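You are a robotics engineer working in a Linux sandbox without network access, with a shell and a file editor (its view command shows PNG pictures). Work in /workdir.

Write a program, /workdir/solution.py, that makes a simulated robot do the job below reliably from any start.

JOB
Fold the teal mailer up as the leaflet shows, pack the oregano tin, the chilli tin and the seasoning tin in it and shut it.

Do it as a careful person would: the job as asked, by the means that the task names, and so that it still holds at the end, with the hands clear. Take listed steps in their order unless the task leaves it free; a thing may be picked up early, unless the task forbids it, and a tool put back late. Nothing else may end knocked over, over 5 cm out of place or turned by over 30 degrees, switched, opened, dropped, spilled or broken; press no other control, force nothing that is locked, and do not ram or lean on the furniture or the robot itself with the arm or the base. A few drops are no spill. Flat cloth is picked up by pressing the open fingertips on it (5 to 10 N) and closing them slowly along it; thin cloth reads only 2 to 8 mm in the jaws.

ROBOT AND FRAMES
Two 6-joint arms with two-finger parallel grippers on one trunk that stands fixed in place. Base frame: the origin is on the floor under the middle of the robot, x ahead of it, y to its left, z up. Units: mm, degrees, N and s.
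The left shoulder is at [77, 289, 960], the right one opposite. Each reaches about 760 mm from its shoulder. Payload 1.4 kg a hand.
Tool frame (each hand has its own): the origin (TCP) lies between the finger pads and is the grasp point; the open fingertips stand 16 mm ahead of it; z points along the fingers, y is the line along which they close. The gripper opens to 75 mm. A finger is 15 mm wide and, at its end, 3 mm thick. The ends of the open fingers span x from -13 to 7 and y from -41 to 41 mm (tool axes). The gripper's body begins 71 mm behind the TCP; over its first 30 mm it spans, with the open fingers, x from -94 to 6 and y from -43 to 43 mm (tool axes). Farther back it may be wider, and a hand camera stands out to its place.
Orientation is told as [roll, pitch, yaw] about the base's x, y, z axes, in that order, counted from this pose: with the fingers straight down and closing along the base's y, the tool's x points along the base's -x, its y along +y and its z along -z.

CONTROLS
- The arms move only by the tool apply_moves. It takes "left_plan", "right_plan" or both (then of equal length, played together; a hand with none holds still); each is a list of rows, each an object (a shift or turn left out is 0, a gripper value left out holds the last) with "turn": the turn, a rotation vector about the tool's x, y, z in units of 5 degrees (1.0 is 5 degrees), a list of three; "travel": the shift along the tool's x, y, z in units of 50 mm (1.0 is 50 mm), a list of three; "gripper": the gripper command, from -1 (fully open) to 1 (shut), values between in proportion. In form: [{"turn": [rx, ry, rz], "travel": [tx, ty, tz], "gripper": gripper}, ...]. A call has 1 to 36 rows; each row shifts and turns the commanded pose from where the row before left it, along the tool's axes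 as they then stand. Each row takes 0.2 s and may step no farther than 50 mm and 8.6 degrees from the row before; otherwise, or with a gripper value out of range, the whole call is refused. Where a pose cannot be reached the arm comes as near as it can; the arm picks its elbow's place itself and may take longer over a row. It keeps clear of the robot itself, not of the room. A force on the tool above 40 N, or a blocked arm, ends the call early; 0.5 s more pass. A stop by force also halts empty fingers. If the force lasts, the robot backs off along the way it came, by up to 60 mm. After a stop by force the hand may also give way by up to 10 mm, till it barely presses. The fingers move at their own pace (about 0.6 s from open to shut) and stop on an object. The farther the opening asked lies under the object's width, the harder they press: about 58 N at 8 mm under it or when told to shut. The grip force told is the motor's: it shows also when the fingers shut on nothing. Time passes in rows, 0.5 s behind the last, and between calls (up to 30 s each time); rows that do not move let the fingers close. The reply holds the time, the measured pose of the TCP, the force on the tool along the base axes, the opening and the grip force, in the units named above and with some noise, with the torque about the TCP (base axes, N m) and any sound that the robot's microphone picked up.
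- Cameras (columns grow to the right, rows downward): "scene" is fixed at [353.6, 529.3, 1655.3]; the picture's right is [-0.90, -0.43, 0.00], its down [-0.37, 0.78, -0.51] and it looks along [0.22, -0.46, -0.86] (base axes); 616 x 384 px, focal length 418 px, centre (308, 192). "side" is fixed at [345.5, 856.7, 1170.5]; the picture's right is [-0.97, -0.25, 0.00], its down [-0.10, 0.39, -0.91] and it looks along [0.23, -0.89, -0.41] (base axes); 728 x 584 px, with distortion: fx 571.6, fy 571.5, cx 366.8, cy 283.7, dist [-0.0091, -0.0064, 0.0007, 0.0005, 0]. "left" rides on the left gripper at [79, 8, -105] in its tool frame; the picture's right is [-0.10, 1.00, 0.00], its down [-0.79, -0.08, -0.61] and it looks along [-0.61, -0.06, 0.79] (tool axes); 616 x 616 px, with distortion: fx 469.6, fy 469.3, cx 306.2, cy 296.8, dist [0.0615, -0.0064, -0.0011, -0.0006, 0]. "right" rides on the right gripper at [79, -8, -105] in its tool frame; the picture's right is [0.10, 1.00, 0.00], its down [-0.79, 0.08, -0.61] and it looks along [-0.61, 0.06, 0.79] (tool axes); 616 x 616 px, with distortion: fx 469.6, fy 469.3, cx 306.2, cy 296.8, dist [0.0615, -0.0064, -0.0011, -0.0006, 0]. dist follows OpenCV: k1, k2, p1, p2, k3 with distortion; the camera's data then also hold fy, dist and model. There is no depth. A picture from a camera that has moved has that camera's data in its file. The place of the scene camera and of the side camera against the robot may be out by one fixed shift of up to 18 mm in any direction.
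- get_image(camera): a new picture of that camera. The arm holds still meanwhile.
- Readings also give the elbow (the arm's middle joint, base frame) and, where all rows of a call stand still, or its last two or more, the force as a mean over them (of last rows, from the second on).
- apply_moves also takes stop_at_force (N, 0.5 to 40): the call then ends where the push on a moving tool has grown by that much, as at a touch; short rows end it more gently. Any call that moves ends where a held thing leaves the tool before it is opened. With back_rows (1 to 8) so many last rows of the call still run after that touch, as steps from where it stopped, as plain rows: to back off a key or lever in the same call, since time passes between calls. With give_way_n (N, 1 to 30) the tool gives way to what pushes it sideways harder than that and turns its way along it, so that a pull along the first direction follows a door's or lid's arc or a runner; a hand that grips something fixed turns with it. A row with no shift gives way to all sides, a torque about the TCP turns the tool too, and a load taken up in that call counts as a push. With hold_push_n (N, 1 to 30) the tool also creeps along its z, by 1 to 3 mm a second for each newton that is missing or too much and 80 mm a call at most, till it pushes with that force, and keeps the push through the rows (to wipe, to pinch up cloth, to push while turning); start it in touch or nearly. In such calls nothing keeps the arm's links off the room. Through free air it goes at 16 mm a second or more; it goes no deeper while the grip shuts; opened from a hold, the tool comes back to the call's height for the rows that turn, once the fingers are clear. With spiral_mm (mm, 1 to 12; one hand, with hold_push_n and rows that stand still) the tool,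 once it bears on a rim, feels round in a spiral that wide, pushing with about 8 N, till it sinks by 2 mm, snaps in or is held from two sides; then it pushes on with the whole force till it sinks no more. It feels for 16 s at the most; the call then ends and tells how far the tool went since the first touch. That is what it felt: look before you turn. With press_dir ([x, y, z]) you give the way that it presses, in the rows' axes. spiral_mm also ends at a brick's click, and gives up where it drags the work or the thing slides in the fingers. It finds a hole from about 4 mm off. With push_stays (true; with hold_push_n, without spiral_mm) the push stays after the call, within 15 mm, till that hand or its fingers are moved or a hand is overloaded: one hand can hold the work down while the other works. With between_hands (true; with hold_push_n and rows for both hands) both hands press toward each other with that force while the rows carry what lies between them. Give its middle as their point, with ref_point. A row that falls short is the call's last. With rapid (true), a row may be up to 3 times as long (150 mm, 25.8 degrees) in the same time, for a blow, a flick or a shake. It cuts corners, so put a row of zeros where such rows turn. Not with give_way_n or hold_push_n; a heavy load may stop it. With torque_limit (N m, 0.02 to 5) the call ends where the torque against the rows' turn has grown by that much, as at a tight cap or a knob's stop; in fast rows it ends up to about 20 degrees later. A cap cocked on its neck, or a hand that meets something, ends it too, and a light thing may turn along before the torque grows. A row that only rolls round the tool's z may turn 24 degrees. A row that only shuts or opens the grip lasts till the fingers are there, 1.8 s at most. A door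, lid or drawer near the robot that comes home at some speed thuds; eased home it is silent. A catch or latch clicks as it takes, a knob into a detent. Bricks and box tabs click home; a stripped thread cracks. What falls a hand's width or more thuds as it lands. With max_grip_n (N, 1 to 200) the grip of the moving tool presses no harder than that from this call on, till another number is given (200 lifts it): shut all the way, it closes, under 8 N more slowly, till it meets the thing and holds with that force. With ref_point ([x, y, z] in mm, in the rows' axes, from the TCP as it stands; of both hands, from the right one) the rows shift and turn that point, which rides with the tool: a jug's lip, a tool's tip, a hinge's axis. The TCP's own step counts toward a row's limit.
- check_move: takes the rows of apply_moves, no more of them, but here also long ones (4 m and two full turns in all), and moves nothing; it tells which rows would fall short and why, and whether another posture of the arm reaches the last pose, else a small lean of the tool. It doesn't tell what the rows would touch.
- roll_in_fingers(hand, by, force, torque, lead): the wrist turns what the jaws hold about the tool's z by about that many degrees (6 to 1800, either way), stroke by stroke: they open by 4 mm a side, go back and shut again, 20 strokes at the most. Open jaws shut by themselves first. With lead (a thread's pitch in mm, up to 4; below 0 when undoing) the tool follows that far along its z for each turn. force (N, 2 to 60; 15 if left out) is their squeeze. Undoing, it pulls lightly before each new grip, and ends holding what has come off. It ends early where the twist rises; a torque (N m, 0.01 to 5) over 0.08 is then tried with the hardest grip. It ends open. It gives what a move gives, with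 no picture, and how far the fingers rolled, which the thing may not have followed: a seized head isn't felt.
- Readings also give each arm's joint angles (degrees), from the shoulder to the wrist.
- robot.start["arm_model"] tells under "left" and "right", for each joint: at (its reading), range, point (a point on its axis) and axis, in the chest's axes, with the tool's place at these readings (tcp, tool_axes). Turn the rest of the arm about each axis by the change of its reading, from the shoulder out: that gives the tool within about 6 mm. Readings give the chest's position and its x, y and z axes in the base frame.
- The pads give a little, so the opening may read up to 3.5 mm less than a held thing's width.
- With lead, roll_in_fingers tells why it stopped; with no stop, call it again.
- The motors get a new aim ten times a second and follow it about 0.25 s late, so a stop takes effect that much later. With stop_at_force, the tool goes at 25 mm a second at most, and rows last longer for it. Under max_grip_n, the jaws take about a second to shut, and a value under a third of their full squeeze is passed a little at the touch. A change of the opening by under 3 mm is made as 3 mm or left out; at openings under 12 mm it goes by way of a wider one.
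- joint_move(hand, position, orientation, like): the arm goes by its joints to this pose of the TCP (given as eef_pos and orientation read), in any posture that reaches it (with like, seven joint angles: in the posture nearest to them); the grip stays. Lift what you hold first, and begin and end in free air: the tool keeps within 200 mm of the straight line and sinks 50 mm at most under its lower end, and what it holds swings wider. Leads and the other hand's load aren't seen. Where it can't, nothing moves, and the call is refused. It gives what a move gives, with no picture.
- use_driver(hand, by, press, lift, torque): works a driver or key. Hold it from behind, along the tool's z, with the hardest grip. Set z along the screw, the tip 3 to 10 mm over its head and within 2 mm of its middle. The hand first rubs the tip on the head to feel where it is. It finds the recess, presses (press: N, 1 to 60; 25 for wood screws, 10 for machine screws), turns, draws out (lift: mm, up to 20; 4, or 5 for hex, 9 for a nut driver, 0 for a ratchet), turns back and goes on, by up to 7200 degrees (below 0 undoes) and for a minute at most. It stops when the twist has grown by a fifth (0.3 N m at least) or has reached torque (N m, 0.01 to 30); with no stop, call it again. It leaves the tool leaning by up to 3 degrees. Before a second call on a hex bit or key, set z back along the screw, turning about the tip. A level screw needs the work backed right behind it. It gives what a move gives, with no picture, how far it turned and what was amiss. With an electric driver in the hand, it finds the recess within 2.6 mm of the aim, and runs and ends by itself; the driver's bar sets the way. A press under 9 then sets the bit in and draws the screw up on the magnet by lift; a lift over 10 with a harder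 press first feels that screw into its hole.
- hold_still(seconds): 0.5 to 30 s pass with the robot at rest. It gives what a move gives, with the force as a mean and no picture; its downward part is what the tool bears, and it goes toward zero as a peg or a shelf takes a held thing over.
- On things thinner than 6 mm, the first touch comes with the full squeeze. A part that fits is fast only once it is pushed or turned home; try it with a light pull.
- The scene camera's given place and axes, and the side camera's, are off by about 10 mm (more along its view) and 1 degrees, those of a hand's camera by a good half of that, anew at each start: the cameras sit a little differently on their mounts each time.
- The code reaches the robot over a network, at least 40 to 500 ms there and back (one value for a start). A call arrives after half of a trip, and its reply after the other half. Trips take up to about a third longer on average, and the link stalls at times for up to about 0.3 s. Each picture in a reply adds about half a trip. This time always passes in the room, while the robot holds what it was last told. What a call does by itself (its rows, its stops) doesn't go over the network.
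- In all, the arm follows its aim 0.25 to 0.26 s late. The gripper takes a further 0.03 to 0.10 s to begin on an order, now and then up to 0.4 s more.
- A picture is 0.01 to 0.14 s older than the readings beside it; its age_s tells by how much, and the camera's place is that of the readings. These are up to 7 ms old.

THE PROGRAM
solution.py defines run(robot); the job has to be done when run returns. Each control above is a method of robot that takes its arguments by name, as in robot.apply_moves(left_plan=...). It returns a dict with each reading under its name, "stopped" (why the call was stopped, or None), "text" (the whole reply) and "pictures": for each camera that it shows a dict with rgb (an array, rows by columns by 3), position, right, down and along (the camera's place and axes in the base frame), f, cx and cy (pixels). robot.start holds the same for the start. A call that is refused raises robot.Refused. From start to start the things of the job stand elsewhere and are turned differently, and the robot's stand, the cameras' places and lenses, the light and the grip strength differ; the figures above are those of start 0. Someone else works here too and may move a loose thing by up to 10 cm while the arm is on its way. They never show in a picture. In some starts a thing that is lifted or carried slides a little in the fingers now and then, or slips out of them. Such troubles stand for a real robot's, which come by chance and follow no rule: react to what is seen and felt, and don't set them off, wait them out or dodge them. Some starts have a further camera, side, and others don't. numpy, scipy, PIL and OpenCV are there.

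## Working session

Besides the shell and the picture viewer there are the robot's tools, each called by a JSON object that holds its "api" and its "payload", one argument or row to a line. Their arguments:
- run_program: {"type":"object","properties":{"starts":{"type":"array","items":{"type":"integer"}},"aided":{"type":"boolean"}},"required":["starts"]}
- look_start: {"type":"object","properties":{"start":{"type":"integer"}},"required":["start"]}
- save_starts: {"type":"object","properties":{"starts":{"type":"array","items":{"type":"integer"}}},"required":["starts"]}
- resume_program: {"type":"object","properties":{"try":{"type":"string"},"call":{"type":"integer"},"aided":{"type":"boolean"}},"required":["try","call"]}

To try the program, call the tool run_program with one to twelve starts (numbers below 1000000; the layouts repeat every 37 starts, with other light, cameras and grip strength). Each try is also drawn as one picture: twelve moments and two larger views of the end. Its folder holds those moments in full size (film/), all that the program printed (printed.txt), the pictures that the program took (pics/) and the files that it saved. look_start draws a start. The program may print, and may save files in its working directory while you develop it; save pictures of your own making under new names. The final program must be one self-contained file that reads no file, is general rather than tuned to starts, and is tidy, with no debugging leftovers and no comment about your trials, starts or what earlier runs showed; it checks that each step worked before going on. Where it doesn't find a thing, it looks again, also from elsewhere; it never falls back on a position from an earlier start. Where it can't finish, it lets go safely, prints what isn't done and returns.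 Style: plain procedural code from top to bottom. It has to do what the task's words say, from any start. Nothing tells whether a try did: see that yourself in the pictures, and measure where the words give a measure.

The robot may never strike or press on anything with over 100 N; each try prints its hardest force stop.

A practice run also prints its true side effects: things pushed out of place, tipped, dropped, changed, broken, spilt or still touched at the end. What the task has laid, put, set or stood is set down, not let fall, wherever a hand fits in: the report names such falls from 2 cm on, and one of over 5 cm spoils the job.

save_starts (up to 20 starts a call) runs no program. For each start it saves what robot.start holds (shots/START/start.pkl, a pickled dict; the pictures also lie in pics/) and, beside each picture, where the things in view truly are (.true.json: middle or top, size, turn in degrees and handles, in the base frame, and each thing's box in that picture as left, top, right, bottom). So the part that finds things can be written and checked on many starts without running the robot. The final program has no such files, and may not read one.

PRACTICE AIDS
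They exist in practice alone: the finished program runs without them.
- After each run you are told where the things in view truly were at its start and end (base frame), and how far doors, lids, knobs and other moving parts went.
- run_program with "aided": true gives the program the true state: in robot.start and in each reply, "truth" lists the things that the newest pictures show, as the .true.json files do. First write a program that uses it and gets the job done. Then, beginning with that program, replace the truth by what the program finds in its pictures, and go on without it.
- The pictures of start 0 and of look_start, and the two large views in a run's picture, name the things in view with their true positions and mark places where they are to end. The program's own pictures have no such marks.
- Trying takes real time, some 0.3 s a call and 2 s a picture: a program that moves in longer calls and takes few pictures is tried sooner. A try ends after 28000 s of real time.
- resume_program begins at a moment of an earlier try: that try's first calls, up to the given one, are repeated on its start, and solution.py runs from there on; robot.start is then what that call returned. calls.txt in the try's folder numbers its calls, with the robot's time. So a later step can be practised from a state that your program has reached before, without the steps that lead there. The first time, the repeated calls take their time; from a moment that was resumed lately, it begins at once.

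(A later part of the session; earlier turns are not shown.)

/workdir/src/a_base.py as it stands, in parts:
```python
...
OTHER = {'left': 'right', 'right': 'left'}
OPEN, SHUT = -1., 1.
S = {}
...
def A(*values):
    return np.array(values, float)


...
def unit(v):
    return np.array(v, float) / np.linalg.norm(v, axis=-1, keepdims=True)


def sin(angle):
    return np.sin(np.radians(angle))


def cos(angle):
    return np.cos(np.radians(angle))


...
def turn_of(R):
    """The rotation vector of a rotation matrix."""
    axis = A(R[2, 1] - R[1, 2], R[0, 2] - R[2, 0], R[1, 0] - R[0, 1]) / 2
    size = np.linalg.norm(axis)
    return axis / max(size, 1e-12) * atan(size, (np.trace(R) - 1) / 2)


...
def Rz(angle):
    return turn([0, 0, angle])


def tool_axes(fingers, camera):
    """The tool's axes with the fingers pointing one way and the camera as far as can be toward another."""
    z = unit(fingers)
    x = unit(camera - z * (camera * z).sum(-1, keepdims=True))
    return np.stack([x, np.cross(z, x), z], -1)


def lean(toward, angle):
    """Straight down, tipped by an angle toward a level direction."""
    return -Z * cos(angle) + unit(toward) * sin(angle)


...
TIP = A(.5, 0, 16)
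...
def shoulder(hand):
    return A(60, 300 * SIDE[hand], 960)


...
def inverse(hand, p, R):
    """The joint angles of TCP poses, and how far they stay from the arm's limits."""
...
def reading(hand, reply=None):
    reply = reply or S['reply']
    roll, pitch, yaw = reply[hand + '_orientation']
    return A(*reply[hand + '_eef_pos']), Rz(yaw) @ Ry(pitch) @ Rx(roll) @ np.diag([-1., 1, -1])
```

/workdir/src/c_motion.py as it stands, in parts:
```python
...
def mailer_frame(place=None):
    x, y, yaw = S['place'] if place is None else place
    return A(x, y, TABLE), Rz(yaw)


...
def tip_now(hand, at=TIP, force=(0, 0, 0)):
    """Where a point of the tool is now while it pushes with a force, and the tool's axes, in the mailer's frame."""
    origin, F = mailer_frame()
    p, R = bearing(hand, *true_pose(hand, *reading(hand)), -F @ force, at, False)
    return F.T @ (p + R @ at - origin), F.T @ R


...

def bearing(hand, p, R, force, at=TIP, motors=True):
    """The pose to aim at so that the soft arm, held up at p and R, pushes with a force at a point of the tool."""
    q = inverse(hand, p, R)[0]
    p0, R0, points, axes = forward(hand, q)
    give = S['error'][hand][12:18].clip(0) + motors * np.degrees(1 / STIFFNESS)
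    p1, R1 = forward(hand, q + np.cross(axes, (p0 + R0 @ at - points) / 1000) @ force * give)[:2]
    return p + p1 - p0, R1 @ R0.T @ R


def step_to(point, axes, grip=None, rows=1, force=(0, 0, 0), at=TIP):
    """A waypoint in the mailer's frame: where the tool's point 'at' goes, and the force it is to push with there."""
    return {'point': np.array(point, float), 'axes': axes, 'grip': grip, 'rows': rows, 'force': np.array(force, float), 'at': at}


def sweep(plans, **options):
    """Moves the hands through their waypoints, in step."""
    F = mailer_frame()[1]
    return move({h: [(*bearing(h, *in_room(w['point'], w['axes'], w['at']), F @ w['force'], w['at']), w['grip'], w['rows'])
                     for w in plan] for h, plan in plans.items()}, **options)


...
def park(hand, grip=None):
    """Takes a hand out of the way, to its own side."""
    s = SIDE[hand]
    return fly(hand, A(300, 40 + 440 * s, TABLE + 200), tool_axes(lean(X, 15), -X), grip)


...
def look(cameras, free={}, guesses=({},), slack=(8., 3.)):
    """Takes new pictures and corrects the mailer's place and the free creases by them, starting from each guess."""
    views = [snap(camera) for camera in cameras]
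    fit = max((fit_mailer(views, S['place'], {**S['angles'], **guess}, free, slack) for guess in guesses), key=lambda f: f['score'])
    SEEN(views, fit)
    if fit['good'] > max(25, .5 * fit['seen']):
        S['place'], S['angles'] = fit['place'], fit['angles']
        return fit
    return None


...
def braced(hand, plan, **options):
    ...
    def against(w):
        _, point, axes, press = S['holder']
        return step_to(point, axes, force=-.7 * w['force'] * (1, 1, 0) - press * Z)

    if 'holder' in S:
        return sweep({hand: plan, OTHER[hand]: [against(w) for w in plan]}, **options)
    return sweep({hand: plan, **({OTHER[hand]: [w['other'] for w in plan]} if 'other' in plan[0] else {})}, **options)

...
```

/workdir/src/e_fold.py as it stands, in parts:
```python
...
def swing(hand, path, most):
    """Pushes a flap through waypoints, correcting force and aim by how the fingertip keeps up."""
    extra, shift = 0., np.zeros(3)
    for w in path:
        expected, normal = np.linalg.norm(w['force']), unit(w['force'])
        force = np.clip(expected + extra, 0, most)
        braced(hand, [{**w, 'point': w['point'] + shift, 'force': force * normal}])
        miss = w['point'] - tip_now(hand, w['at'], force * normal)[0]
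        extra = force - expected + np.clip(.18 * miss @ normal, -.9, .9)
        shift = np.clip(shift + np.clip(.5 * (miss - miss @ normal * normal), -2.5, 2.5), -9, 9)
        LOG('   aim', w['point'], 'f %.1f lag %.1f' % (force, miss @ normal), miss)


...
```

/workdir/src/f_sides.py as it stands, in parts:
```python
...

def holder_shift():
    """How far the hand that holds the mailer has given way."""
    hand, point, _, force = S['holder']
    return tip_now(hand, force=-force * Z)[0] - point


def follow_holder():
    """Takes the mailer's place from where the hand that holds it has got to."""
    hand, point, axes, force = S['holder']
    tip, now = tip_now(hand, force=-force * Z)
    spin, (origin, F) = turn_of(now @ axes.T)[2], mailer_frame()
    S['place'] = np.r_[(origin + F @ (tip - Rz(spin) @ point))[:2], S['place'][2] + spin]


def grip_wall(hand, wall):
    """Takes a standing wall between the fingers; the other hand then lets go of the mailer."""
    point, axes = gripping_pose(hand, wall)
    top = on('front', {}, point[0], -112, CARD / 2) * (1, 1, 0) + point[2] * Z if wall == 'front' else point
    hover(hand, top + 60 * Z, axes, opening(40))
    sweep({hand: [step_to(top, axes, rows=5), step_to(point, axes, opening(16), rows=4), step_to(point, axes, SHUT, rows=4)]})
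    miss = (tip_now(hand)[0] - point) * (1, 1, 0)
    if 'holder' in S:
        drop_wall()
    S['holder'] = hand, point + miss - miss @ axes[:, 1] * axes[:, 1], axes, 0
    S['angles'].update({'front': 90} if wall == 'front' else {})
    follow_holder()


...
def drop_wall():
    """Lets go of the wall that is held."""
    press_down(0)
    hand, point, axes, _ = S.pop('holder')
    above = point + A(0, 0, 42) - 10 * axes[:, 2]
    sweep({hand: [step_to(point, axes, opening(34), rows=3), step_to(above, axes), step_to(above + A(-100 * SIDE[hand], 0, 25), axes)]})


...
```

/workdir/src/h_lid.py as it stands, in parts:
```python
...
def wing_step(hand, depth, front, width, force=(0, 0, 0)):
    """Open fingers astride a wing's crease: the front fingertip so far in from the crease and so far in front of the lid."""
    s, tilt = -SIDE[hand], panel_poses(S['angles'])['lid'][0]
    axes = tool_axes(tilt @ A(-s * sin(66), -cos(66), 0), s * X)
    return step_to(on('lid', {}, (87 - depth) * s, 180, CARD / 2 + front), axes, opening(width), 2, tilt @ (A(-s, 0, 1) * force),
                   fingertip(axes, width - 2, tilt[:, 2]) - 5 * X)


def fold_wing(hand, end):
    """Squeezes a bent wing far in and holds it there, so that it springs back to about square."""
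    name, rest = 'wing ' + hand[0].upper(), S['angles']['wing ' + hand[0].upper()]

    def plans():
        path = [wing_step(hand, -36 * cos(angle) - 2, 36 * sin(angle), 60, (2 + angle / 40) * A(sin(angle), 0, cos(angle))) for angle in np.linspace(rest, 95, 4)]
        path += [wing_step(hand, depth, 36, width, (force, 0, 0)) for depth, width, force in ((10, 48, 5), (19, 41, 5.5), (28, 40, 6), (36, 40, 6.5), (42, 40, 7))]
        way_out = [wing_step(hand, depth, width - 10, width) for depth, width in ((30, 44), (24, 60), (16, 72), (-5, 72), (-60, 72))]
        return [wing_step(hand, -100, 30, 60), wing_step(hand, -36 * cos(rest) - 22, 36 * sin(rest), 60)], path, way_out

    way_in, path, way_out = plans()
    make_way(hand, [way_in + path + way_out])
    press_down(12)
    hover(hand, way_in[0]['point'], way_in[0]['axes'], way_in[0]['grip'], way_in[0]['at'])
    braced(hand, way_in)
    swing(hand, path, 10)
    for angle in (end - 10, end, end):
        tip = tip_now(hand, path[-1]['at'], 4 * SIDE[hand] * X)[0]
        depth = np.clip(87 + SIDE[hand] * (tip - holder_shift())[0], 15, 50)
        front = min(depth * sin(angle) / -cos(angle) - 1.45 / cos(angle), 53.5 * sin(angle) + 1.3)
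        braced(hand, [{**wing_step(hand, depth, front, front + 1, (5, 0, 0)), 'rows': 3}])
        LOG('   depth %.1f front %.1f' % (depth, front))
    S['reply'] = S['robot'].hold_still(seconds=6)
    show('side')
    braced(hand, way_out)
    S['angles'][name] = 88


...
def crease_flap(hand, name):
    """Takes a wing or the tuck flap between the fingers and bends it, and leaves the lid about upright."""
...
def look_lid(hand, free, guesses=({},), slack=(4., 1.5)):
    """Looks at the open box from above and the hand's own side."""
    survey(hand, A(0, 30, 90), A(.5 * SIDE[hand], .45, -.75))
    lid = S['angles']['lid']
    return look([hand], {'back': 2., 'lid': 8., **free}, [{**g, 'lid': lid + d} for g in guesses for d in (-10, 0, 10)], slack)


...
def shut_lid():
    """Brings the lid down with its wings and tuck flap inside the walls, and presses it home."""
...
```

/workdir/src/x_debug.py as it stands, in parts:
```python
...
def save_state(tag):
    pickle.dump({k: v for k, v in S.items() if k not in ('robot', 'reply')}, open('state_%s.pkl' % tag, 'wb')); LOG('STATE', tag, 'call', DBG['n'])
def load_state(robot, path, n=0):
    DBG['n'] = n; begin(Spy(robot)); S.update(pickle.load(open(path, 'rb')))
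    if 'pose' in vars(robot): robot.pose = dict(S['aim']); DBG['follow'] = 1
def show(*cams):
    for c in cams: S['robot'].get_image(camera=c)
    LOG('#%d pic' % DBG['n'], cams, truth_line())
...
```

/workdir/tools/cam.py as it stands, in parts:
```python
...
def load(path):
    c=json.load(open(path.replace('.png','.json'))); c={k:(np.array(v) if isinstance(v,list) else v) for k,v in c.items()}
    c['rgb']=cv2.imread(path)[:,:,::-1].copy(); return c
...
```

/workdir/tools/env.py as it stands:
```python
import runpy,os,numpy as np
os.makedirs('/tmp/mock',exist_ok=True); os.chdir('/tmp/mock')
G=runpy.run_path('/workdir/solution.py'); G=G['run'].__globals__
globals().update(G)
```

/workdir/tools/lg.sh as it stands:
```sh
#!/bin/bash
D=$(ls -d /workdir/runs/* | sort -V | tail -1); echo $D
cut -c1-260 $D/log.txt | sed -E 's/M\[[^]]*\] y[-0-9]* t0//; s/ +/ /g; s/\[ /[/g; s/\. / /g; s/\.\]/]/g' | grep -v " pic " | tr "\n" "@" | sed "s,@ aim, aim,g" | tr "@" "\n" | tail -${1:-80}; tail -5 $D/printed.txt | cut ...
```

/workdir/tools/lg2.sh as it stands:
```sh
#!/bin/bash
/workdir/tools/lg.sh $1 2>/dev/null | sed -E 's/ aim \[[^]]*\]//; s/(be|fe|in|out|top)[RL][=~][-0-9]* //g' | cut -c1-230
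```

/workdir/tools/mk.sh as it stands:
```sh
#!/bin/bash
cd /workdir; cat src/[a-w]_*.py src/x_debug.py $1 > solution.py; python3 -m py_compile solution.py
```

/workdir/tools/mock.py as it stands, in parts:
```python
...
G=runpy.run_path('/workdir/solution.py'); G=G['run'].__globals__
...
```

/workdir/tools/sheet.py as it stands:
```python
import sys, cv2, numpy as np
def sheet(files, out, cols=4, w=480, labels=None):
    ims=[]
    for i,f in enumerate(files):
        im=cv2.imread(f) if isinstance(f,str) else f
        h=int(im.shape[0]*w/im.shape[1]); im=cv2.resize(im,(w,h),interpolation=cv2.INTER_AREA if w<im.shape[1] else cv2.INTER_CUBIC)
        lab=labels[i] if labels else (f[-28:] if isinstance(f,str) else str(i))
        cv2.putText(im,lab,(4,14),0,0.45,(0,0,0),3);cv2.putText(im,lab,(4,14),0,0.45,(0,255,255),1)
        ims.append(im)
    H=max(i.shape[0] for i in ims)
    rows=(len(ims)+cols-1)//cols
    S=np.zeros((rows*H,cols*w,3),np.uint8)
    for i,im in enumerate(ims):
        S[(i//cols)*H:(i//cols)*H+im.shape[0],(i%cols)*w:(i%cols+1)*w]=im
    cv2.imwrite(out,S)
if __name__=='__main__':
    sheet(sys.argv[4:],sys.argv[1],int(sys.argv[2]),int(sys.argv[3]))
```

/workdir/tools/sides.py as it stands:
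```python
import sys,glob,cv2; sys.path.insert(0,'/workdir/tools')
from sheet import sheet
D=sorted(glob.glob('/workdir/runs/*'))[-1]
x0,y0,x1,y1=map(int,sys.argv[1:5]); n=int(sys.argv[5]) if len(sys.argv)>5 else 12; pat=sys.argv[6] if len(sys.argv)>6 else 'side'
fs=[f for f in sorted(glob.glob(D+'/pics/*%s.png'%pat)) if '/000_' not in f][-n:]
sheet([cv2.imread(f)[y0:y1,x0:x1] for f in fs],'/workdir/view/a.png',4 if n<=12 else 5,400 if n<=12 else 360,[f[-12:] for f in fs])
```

View /workdir/view/a.png

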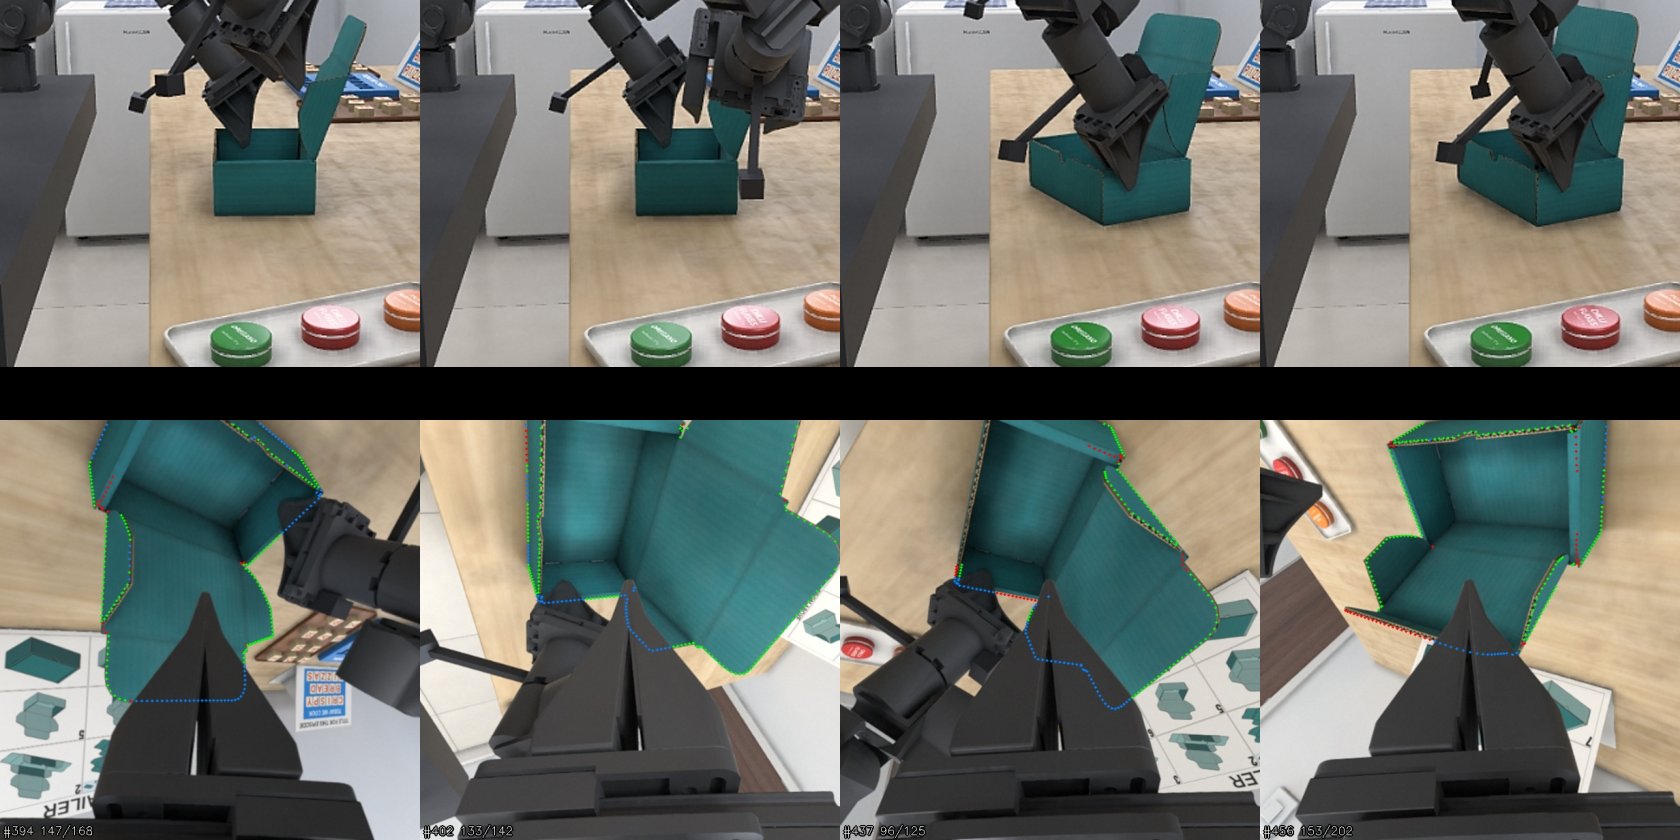

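```bash
cd /workdir; cat > /tmp/t10.py <<'E'
exec(open('/workdir/tools/env.py').read())
rec=pickle.load(open('/workdir/runs/047_start12/rec.pkl','rb'))
S.update(pickle.load(open('/workdir/runs/047_start12/state_c.pkl','rb')))
F=Rz(-61)
for hand,lo,hi in (('right',417,434),('left',373,390)):
  ref=None; F=Rz(-61 if hand=='right' else -95)
  for n,h,moved,p,R,r,st in rec:
    if h==hand and lo<=n<=hi:
        q,Q=reading(h,r)
        if ref is None: ref=q,Q
        print(n,h,F.T@(q-ref[0]),F.T@turn_of(Q@ref[1].T),'cmd',F.T@turn_of(R@ref[1].T),(F.T@A(*r[h+'_wrist_torque'])).round(2))
E
python3 /tmp/t10.py; grep -E "^#4(17|2[0-9]|3[0-4]) " runs/047_start12/log.txt | grep -o "^#[0-9]*\|M\[[^]]*\] y-[0-9]* t[0-9]*" | paste - - | head -20
```

```text
417 right [0. 0. 0.] [0. 0. 0.] cmd [-13.1  -3.4   0.4] [-0.3 -0.  -0.1]
418 right [-0.2  0.1  0.2] [ 0.1  0.  -0. ] cmd [-13.1  -3.4   0.4] [-0.4  0.   0. ]
419 right [-0.7 -0.1  0. ] [0.1 0.  0.1] cmd [-13.1  -3.5   0.5] [ 0.1 -0.1 -0. ]
420 right [-3.3  1.3  1.1] [0.5 0.2 0.3] cmd [-10.1  -1.4   1.4] [ 0.1 -0.1  0. ]
421 right [-3.4  0.9  0.8] [0.3 0.1 0.4] cmd [-11.2  -1.7   1.4] [ 0.1 -0.1 -0. ]
422 right [-3.3  0.  -0.3] [-0.1 -0.1  0.3] cmd [-12.   -1.8   1.5] [0.7 0.1 0. ]
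423 right [-3.1  0.1 -0.1] [-0.1  0.2  0.1] cmd [-12.8  -2.    1.6] [-0.3 -0.1 -0. ]
424 right [-3.9  0.6  1. ] [0.2 0.2 0.3] cmd [-12.5  -1.8   1.6] [-0.1 -0.1 -0.2]
425 right [-3.1  0.1  0.4] [-0.   0.6 -0.7] cmd [-12.4  -1.7   1.7] [0.2 0.2 0. ]
426 right [-2.1  0.9  0.6] [ 0.2  0.7 -1.8] cmd [-12.2  -1.2   2.1] [-0.1  0.3 -0.2]
427 right [-1.1  1.3  1.1] [ 0.2  1.3 -2.9] cmd [-11.9  -0.4   2.6] [ 0.   0.5 -0.4]
428 right [0.1 1.  1.2] [ 0.5  1.9 -4.2] cmd [-11.7   0.4   3.2] [-0.1  0.6 -0.7]
429 right [1.5 0.7 0.5] [ 0.2  1.7 -4.1] cmd [-12.   -0.6   2.5] [ 0.2  0.4 -0.6]
430 right [1.6 0.7 0.6] [ 0.2  1.7 -4.1] cmd [-12.   -0.6   2.5] [ 0.   0.4 -0.6]
431 right [1.6 0.7 0.6] [ 0.2  1.6 -4. ] cmd [-12.   -0.6   2.5] [-0.1  0.4 -0.5]
434 right [ 3.2 -0.3  0.1] [ 0.  -0.  -1.9] cmd [-13.1  -3.5   0.5] [ 0.2  0.  -0.2]
373 left [0. 0. 0.] [0. 0. 0.] cmd [-11.9   1.6  -0.6] [0.  0.  0.1]
374 left [0. 0. 0.] [0. 0. 0.] cmd [-11.9   1.6  -0.6] [-0.1  0.   0.1]
375 left [-0.5  0.1  0. ] [0.  0.  0.2] cmd [-11.9   1.6  -0.2] [0.3 0.1 0.1]
376 left [0.8 1.6 0.8] [ 0.4 -0.2 -0.2] cmd [-9.2 -0.1 -1. ] [0.3 0.  0. ]
377 left [0.9 1.4 0.5] [ 0.3 -0.2 -0.2] cmd [-10.3   0.1  -1. ] [-0.1  0.1  0.1]
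378 left [1.6 1.  0.3] [ 0.3 -0.2 -0.3] cmd [-11.2   0.4  -0.9] [-0.   0.   0.1]
379 left [1.6 0.6 0.1] [ 0.1 -0.2 -0.2] cmd [-11.8   0.5  -0.9] [0.  0.1 0. ]
380 left [1.9 0.4 0.2] [ 0.1 -0.2 -0.2] cmd [-11.6   0.3  -1.1] [ 0. -0.  0.]
381 left [1.9 0.4 0.2] [ 0.1 -0.2 -0.2] cmd [-11.6   0.3  -1. ] [-0.3 -0.1  0. ]
382 left [1.6 0.8 0.3] [ 0.1 -0.5 -0.3] cmd [-11.5  -0.   -1.2] [0.  0.1 0.1]
383 left [1.8 0.9 0.5] [ 0.1 -0.5 -0.3] cmd [-11.5  -0.2  -1.4] [-0.1  0.   0. ]
384 left [1.8 1.  0.4] [ 0.1 -0.3  0.1] cmd [-11.5  -0.1  -1.3] [-0.1 -0.2  0. ]
385 left [1.7 1.4 0.9] [ 0.3 -0.7  0.3] cmd [-11.3  -1.   -1.9] [-0.1 -0.1  0.1]
386 left [1.4 1.2 0.8] [ 0.2 -0.8  0.5] cmd [-11.3  -1.   -1.9] [ 0.1 -0.3  0.1]
387 left [1.5 1.2 0.8] [ 0.2 -0.8  0.5] cmd [-11.3  -1.   -1.9] [-0.  -0.2  0.1]
390 left [-0.6  0.9  0.2] [ 0.1 -0.2  0.5] cmd [-11.9   1.6  -0.2] [-0.3 -0.   0.1]
#417	M[392 112 742] y-61 t0
#420	M[392 112 742] y-61 t0
#421	M[392 112 742] y-61 t0
#422	M[392 112 742] y-61 t0
#423	M[392 112 742] y-61 t0
#424	M[392 112 742] y-61 t0
#425	M[394 112 743] y-62 t1
#426	M[397 112 744] y-63 t1
#427	M[401 111 745] y-65 t2
#428	M[405 111 746] y-67 t3
#429	M[405 110 746] y-67 t2
#430	M[405 110 745] y-67 t2
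#431	M[405 109 745] y-66 t2
#433	M[404 109 745] y-66 t2
#434	M[400 107 741] y-64 t0
```

```bash
cd /workdir
python3 - <<'E'
s=open('src/c_motion.py').read()
s=s.replace('''def bearing(hand, p, R, force, at=TIP, motors=True):''','''def bearing(hand, p, R, force, at=TIP, motors=True, torque=(0, 0, 0)):''')
s=s.replace('''q + np.cross(axes, (p0 + R0 @ at - points) / 1000) @ force * give)''','''q + (np.cross(axes, p0 + R0 @ at - points) @ force + axes @ torque) / 1000 * give)''')
s=s.replace('''def step_to(point, axes, grip=None, rows=1, force=(0, 0, 0), at=TIP):''','''def step_to(point, axes, grip=None, rows=1, force=(0, 0, 0), at=TIP, torque=(0, 0, 0)):''')
s=s.replace("""'force': np.array(force, float), 'at': at}""","""'force': np.array(force, float), 'at': at, 'torque': torque}""")
s=s.replace("""F @ w['force'], w['at']), w['grip'], w['rows'])""","""F @ w['force'], w['at'], True, F @ w['torque']), w['grip'], w['rows'])""")
s=s.replace('''        return step_to(point, axes, force=-.7 * w['force'] * (1, 1, 0) - press * Z)

    if 'holder' in S:
        return sweep({hand: plan, OTHER[hand]: [against(w) for w in plan]}, **options)
    return sweep({hand: plan, **({OTHER[hand]: [w['other'] for w in plan]} if 'other' in plan[0] else {})}, **options)''','''        force = -.7 * w['force'] * (1, 1, 0)
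        return step_to(point, axes, force=force - press * Z, torque=np.cross(w['point'] - point, force) * (0, 0, 'rest' in S))

    return sweep({hand: plan, **({OTHER[hand]: [against(w) for w in plan]} if 'holder' in S else {})}, **options)


def given(point):
    """How far a point of the mailer has gone along with the fingers that grip it."""
    if 'rest' not in S:
        return np.zeros(3)
    (p0, R0), (p1, R1), F = S['rest'], reading(S['holder'][0]), mailer_frame()[1]
    return 1.3 * (F.T @ (p1 - p0) + np.cross(F.T @ np.radians(turn_of(R1 @ R0.T)), point - S['holder'][1]))''')
s=s.replace('''        S['place'], S['angles'] = fit['place'], fit['angles']
        return fit''','''        if 'holder' in S:
            (hand, point, axes, force), (old, F), (new, G) = S['holder'], mailer_frame(), mailer_frame(fit['place'])
            S['holder'] = hand, G.T @ (old + F @ point - new), G.T @ F @ axes, force
        S['place'], S['angles'] = fit['place'], fit['angles']
        return fit''')
open('src/c_motion.py','w').write(s)
s=open('src/e_fold.py').read()
s=s.replace('''        miss = w['point'] - tip_now(hand, w['at'], force * normal)[0]''','''        miss = w['point'] + given(w['point']) - tip_now(hand, w['at'], force * normal)[0]''')
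open('src/e_fold.py','w').write(s)
s=open('src/f_sides.py').read()
i=s.index('def holder_shift'); j=s.index('def follow_holder')
s=s[:i]+s[j:]
s=s.replace('''S['place'][2] + spin]
''','''S['place'][2] + spin]
    S['rest'] = reading(hand)
''')
s=s.replace('''    hand, point, axes, _ = S.pop('holder')
    above''','''    hand, point, axes, _ = S.pop('holder')
    del S['rest']
    above''')
open('src/f_sides.py','w').write(s)
s=open('src/h_lid.py').read()
s=s.replace("(2 + angle / 40) * A(sin(angle), 0, cos(angle)))","(.5 + (angle - rest) / 22) * A(sin(angle), 0, cos(angle)))")
s=s.replace("wing_step(hand, depth, 36, width, (force, 0, 0)) for depth, width, force in ((10, 48, 5), (19, 41, 5.5), (28, 40, 6), (36, 40, 6.5), (42, 40, 7))]",
 "wing_step(hand, depth, 36, width, (force, 0, 0)) for depth, width, force in ((10, 60, 2.7), (19, 58, 3), (27, 54, 3.3), (34, 46, 3.5), (40, 41, 4), (46, 40, 4.5))]")
s=s.replace("(tip - holder_shift())[0]","(tip - given(tip))[0]").replace("front + 1, (5, 0, 0))","front + 1, (4, 0, 0))")
open('src/h_lid.py','w').write(s)
E
cat > exp/e29.py <<'E'


def run(robot):
    load_state(robot, '/workdir/runs/047_start12/state_b.pkl', 394)
    S['rest'] = reading('left')
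    park('right')
    grip_wall('right', 'side')
    look_lid('left', {'wing L': 4.})
    park('left')
    crease_flap('left', 'wing L'); save_state('b')
    for attempt in range(3):
        fold_wing('left', 150 + 4 * attempt)
        look_lid('left', {'wing L': 8., 'tuck': 5.}, [{'wing L': a} for a in (70, 90)])
        park('left')
        if S['angles']['wing L'] > 84: break
    save_state('c')
    crease_flap('left', 'tuck'); save_state('d')
    shut_lid(); show('side', 'left'); save_state('z')
E
tools/mk.sh exp/e29.py; python3 tools/mock.py 12 2>&1 | tail -3; grep -h "make_way\|depth" /tmp/mock/log.txt
```

```text
call 47 right margin (-16.3, 0, [44.0, 7.0, 153.0, -4.0, 108.0, 28.0], [264.0, -143.0, 779.0])
call 48 right margin (-7.3, 0, [45.0, 6.0, 148.0, -8.0, 110.0, 30.0], [301.0, -107.0, 807.0])
sim time 162.69999999999993 calls 85
make_way left 0 [380. 120. -67.] 13.2
make_way left 0 [323.9  66.5 -66.3] 13.8
   depth 46.9 front 35.7
   depth 42.9 front 26.4
   depth 39.4 front 24.4
make_way left 1 [360.  20. -81.] 12.9
make_way left 0 [380. 140. -88.] 8.6
```

{"api": "resume_program", "payload": {
  "try": "047_start12",
  "call": 394,
  "aided": true
}}

```text
start 12: the program ran to its end; ended at 951 s after 92 calls; force stops 0; side effects: none; picture: runs/048_start12/film.png
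truly, at the start (base frame, mm): teal mailer middle [379.0, 58.0, 741.0], turned -66.0 degrees; oregano tin middle [316.0, -319.0, 753.0], turned -66.0 degrees; teal mailer inside top [383.0, 60.0, 743.0], turned -66.0 degrees; chilli tin middle [390.0, -296.0, 753.0], turned -83.0 degrees; seasoning tin middle [465.0, -273.0, 753.0], turned -69.0 degrees; teal mailer front wall middle [297.0, 21.0, 741.0], turned to 0.0 degrees (shut 90.0, open 0.0); teal mailer left front ear middle [248.0, 132.0, 741.0], turned to -0.0 degrees (shut 90.0, open 0.0); teal mailer left outer wall middle [326.0, 177.0, 741.0], turned to -0.0 degrees (shut 90.0, open 0.0); teal mailer right front ear middle [348.0, -89.0, 741.0], turned to -0.0 degrees (shut 90.0, open 0.0); teal mailer left wall top middle [312.0, 209.0, 741.0], turned to 0.0 degrees (shut 90.0, open 0.0); narrow packing tray middle [390.0, -296.0, 745.0], turned -73.0 degrees; teal mailer right outer wall middle [433.0, -60.0, 741.0], turned to -0.0 degrees (shut 90.0, open 0.0); teal mailer back wall middle [462.0, 96.0, 741.0], turned to -0.0 degrees (shut 90.0, open 0.0); teal mailer left inner wall middle [297.0, 240.0, 741.0], turned to 0.0 degrees (shut 90.0, open 0.0); teal mailer left back ear middle [411.0, 206.0, 741.0], turned to 0.0 degrees (shut 90.0, open 0.0); teal mailer right wall top middle [447.0, -92.0, 741.0], turned to 0.0 degrees (shut 90.0, open 0.0)
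truly, at the end (base frame, mm): teal mailer middle [346.0, 137.0, 741.0], turned -92.0 degrees; oregano tin middle [316.0, -319.0, 753.0], turned -66.0 degrees; chilli tin middle [390.0, -296.0, 753.0], turned -83.0 degrees; seasoning tin middle [465.0, -273.0, 753.0], turned -69.0 degrees; teal mailer lid middle [346.0, 137.0, 802.0], turned to 91.5 degrees (shut 90.0, open 0.0); teal mailer right wall top middle [343.0, 42.0, 805.0], turned to 79.7 degrees (shut 90.0, open 0.0); teal mailer front wall middle [286.0, 139.0, 773.0], turned to 89.4 degrees (shut 90.0, open 0.0); teal mailer tuck flap middle [290.0, 138.0, 772.0], turned to 88.1 degrees (shut 90.0, open 0.0); teal mailer right lid wing middle [344.0, 50.0, 779.0], turned to 89.1 degrees (shut 90.0, open 0.0); teal mailer right inner wall middle [343.0, 46.0, 775.0], turned to 99.6 degrees (shut 90.0, open 0.0); teal mailer right front ear middle [310.0, 43.0, 772.0], turned to 89.5 degrees (shut 90.0, open 0.0); teal mailer right outer wall middle [343.0, 39.0, 773.0], turned to 89.6 degrees (shut 90.0, open 0.0); teal mailer back wall middle [404.0, 135.0, 773.0], turned to 90.8 degrees (shut 90.0, open 0.0); teal mailer left wall top middle [348.0, 232.0, 805.0], turned to 81.1 degrees (shut 90.0, open 0.0); teal mailer left lid wing middle [349.0, 224.0, 779.0], turned to 89.6 degrees (shut 90.0, open 0.0); teal mailer left inner wall middle [348.0, 228.0, 775.0], turned to 98.2 degrees (shut 90.0, open 0.0)
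truly, parts that move: teal mailer front wall turns from 90 (shut) to 0 (open) degrees: 0 at the start, 0 to 89.8 on the way, 89.4 at the end; teal mailer left front ear turns from 90 (shut) to 0 (open) degrees: -0 at the start, -0 to 90 on the way, 89.5 at the end; teal mailer left outer wall turns from 90 (shut) to 0 (open) degrees: -0 at the start, -0 to 90.4 on the way, 89.6 at the end; teal mailer right front ear turns from 90 (shut) to 0 (open) degrees: -0 at the start, -0 to 89.9 on the way, 89.5 at the end; teal mailer left wall top turns from 90 (shut) to 0 (open) degrees: 0 at the start, 0 to 81.4 on the way, 81.1 at the end; teal mailer right outer wall turns from 90 (shut) to 0 (open) degrees: -0 at the start, -0 to 90.4 on the way, 89.6 at the end; teal mailer back wall turns from 90 (shut) to 0 (open) degrees: -0 at the start, -0 to 91.2 on the way, 90.8 at the end; teal mailer left inner wall turns from 90 (shut) to 0 (open) degrees: 0 at the start, 0 to 99.7 on the way, 98.2 at the end
```

```bash
cd /workdir; tools/lg2.sh | sed -E 's/back[=~][0-9]* front[=~][0-9]* //; s/ wR[=~]8[89]//' | cut -c1-170 | awk '(NR>23 && NR<42) || NR>60'; python3 tools/sides.py 130 190 490 470 8
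```

```text
#426 t817 L[-51.6 54.3 117.6] F[-2 1 -0] w39 R[93.8 -25 34.2] F[0 -0 12] w9 | lid=-12 wL=135  f 1.7 lag -1.1 [-1.1 0 2.3]
#427 t818 L[-46.3 53.7 118.8] F[-2 1 -1] w39 R[93.8 -24.7 34.4] F[1 0 12] w9 | lid=-12 wL=138  f 2.0 lag -0.2 [-0.2 0 2.3]
#428 t820 L[-44.4 55.3 119.9] F[-2 -2 0] w35 R[93.3 -24.5 34.4] F[3 -3 13] w9 | lid=-12 wL=143 
 depth 46.0 front 35.7
#429 t821 L[-40 59.2 120.5] F[-3 -5 1] w29 R[93.3 -24.5 34.4] F[2 -2 12] w9 | lid=-12 wL=151 
 depth 48.4 front 28.0
#430 t823 L[-39.1 59.2 120.8] F[-2 -2 0] w29 R[93.3 -24.5 34.4] F[2 -2 12] w9 | lid=-12 wL=151 
 depth 50.0 front 28.0
#433 t833 L[-152.3 44.1 120.5] F[2 -3 0] w72 R[96.1 -24.9 33.8] F[1 -2 12] w9 | lid~-12 wL=90 
#434 t837 L[-95.1 -21.2 253.4] F[3 4 1] w0 | lid=-18 wL=90 
#435 look 88/119 moved [3.7 2.4 0.4] sd [1.8 1.6 0.4] back=90(0.9) lid=-18(1.5) wing L=89(0.6) tuck=-1(1.9) | lid=-18 wL=90
#436 t840 L[-355.3 111.5 185.7] F[2 -5 -3] w0 | lid=-18 wL~90 
STATE c call 436
make_way left 1 [400 100 -60] 13.7
#437 t842 R[93.3 -24.4 38.8] F[1 -5 0] w9 | lid=-18 wL~90 
#438 t844 R[115.3 -19.1 38.8] F[-1 4 -1] w9 | lid=-18 wL~90 
#439 t846 R[90.8 -24.6 36.8] F[1 -6 4] w9 | lid=-18 wL~90 
#440 t848 R[89.7 -24.7 34.3] F[-0 4 12] w9 | lid=-18 wL~90 
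#459 t898 L[19 4.8 163.8] F[-3 -5 0] w70 | lid=20 tuck=73 wL=90 wR=87  f 1.1 lag 1.5 [0.6 1.7 -1.5]
#460 t900 L[18.7 -14.7 143.2] F[0 2 3] w65 | lid=30 tuck=78 wL=90 wR=87  f 2.1 lag 1.3 [0.9 3.5 -1.3]
#462 t904 R[144.3 -65.1 189.8] F[0 -1 3] w0 | lid=30 tuck=78 wL=90 wR=87 
#463 look 134/158 moved [0.5 -12 -0.8] sd [1.6 1.7 0.3] back=91(0.6) lid=30(0.9) tuck=79(1.4) wing R=88(1.1) | lid=30 tuck=78 wL=90 wR=87
#464 t907 R[132.3 85.6 129.6] F[1 -11 -0] w0 | lid=30 tuck=78 wL=90 wR=87 
#465 t910 R[22.5 64.9 31.9] F[-5 12 -4] w0 | lid=30 tuck=78 wL=90 wR=87 
STATE m call 466
#467 t912 L[18.3 -19 125.8] F[2 4 2] w57 R[22.1 65 35.8] F[1 -1 1] w0 | lid=42 tuck=84 wL=90 
#468 t914 L[17.2 -21.5 117.7] F[1 1 4] w54 R[21.6 64.4 35.1] F[3 -5 1] w0 | lid=48 tuck=90 wL=90 
#469 t915 L[17.2 -24.7 110.6] F[0 0 3] w49 R[21.6 64.6 35.2] F[-1 4 -1] w0 | lid=52 tuck=98 wL=90 
#471 t917 L[16 -28.6 102.2] F[1 0 2] w46 R[21.7 65.1 35.3] F[-0 2 -0] w0 | lid=57 tuck=101 wL=90 
#472 t919 L[15.4 -29.7 96.2] F[0 0 2] w41 R[21.7 65.2 35.4] F[-1 2 -0] w0 | lid=61 tuck=107 wL=90 
#474 t922 L[16.5 -33.3 88.5] F[1 0 4] w41 R[21.7 65.2 35.4] F[-0 2 0] w0 | lid=66 tuck=107 wL=90 
#475 t923 L[16 -35.8 82.6] F[-0 -0 3] w41 R[21.7 65.2 35.4] F[-1 2 -0] w0 | lid=70 tuck=105 wL=90 
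#476 t925 L[15.4 -35.3 78.4] F[-0 -2 6] w44 R[21.8 65.4 35.4] F[-0 3 -0] w0 | lid=73 tuck=105 wL=90 
STATE n call 477
#478 t929 L[9.4 -59.1 75.4] F[-1 -2 0] w66 R[21.8 67.8 37 ] F[2 -2 -0] w0 | lid=73 tuck=101 wL=90 
#480 t932 L[9.2 -65.1 58 ] F[-1 -2 18] w70 | lid=92 tuck=88 wL=90 
#483 t948 L[16.9 -56.4 127.6] F[0 1 -2] w70 | lid=92 tuck=88 wL=90 
#484 t950 R[131.6 89.9 122.8] F[-1 2 -2] w0 | lid=92 tuck=88 wL=90 
STATE z call 486
```

View /workdir/view/a.png

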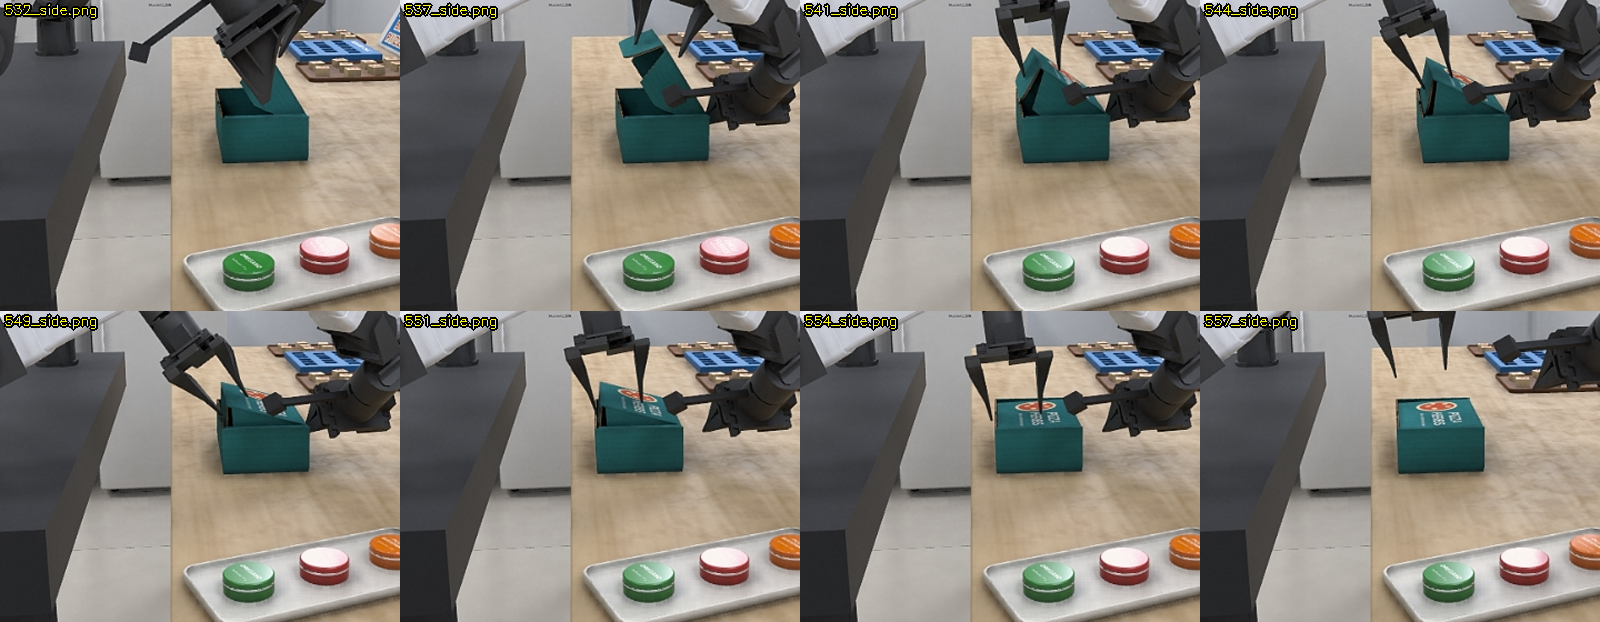

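```bash
cd /workdir
cp -r src /workdir/an/src_048; cat > /tmp/t11.py <<'E'
exec(open('/workdir/tools/env.py').read())
L=pickle.load(open('/workdir/an/layouts.pkl','rb'))
for s,T in sorted(L.items()):
    out=[]
    for n in ('oregano tin','chilli tin','seasoning tin'):
        if n not in T: out.append('   -   '); continue
        c=A(*T[n]['centre']); res=None
        for hand in ('right','left'):
          d=unit((c-shoulder(hand))*(1,1,0))
          for ln in range(0,70,3):
            R=tool_axes(lean(d,ln),-d); p=c-6*Z-R@TIP
            if inverse(hand,p,R)[1]>6: res=min(res or (99,),(ln+(5 if hand=='left' else 0),hand[0])); break
        out.append('(%d,%d) %s'%(c[0],c[1],res))
    print(s,*out)
E
python3 /tmp/t11.py
```

```text
0 (667,-155) (33, 'r') (592,-178) (18, 'r') (518,-201) (0, 'r')
1 (398,-200) (0, 'r') (358,-267) (0, 'r') (318,-334) (0, 'r')
2 (476,-320) (0, 'r') (533,-267) (0, 'r') (590,-213) (15, 'r')
3 (435,-172) (0, 'r') (506,-138) (0, 'r') (576,-105) (18, 'r')
4 (463,-213) (0, 'r') (535,-185) (3, 'r') (608,-156) (21, 'r')
5 (541,-93) (12, 'r') (591,-152) (18, 'r') (641,-212) (27, 'r')
6 (701,-291) (39, 'r') (637,-247) (24, 'r') (572,-203) (12, 'r')
7 (489,-176) (0, 'r') (412,-164) (0, 'r') (335,-151) (0, 'r')
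8 (660,-55) (39, 'r') (635,-129) (30, 'r') (610,-203) (18, 'r')
9 (599,-138) (21, 'r') (522,-126) (6, 'r') (445,-115) (0, 'r')
10 (500,-63) (6, 'r') (423,-77) (0, 'r') (347,-92) (0, 'r')
11 (526,-163) (3, 'r') (577,-221) (12, 'r') (629,-280) (21, 'r')
12 (316,-319) (0, 'r') (390,-296) (0, 'r') (465,-273) (0, 'r')
13 (421,-212) (0, 'r') (498,-203) (0, 'r') (576,-194) (12, 'r')
14 (510,-122) (3, 'r') (557,-184) (9, 'r') (603,-247) (18, 'r')
15 (488,-137) (0, 'r') (477,-214) (0, 'r') (466,-291) (0, 'r')
16 (505,-140) (0, 'r') (581,-156) (15, 'r') (658,-171) (30, 'r')
17 (514,-235) (0, 'r') (541,-162) (6, 'r') (569,-89) (18, 'r')
18 (537,-136) (6, 'r') (464,-108) (0, 'r') (392,-80) (0, 'r')
19 (396,-201) (0, 'r') (453,-254) (0, 'r') (511,-306) (0, 'r')
20 (566,-230) (9, 'r') (525,-164) (3, 'r') (485,-97) (0, 'r')
21 (305,-105) (0, 'r') (377,-135) (0, 'r') (449,-165) (0, 'r')
22 (740,-209) (51, 'r') (676,-253) (33, 'r') (612,-298) (18, 'r')
23 (502,-242) (0, 'r') (490,-319) (0, 'r') (477,-396) (0, 'r')
24 (675,-78) (42, 'r') (600,-101) (24, 'r') (525,-123) (6, 'r')
25 (590,-89) (21, 'r') (567,-164) (12, 'r') (544,-238) (3, 'r')
26 (255,-168) (0, 'r') (327,-140) (0, 'r') (400,-112) (0, 'r')
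27 (495,-263) (0, 'r') (421,-288) (0, 'r') (347,-313) (0, 'r')
28 (575,-215) (12, 'r') (567,-138) (15, 'r') (559,-60) (18, 'r')
29 (579,-22) (27, 'r') (513,-64) (9, 'r') (447,-106) (0, 'r')
30 (338,-179) (0, 'r') (413,-159) (0, 'r') (489,-139) (0, 'r')
31 (374,-300) (0, 'r') (443,-262) (0, 'r') (511,-225) (0, 'r')
32 (530,-89) (9, 'r') (558,-162) (9, 'r') (585,-235) (12, 'r')
33 (619,-107) (27, 'r') (635,-184) (27, 'r') (650,-260) (27, 'r')
34 (444,-50) (0, 'r') (481,-118) (0, 'r') (518,-187) (0, 'r')
35 (360,-117) (0, 'r') (423,-163) (0, 'r') (486,-209) (0, 'r')
36 (586,-144) (18, 'r') (539,-206) (3, 'r') (492,-268) (0, 'r')
```

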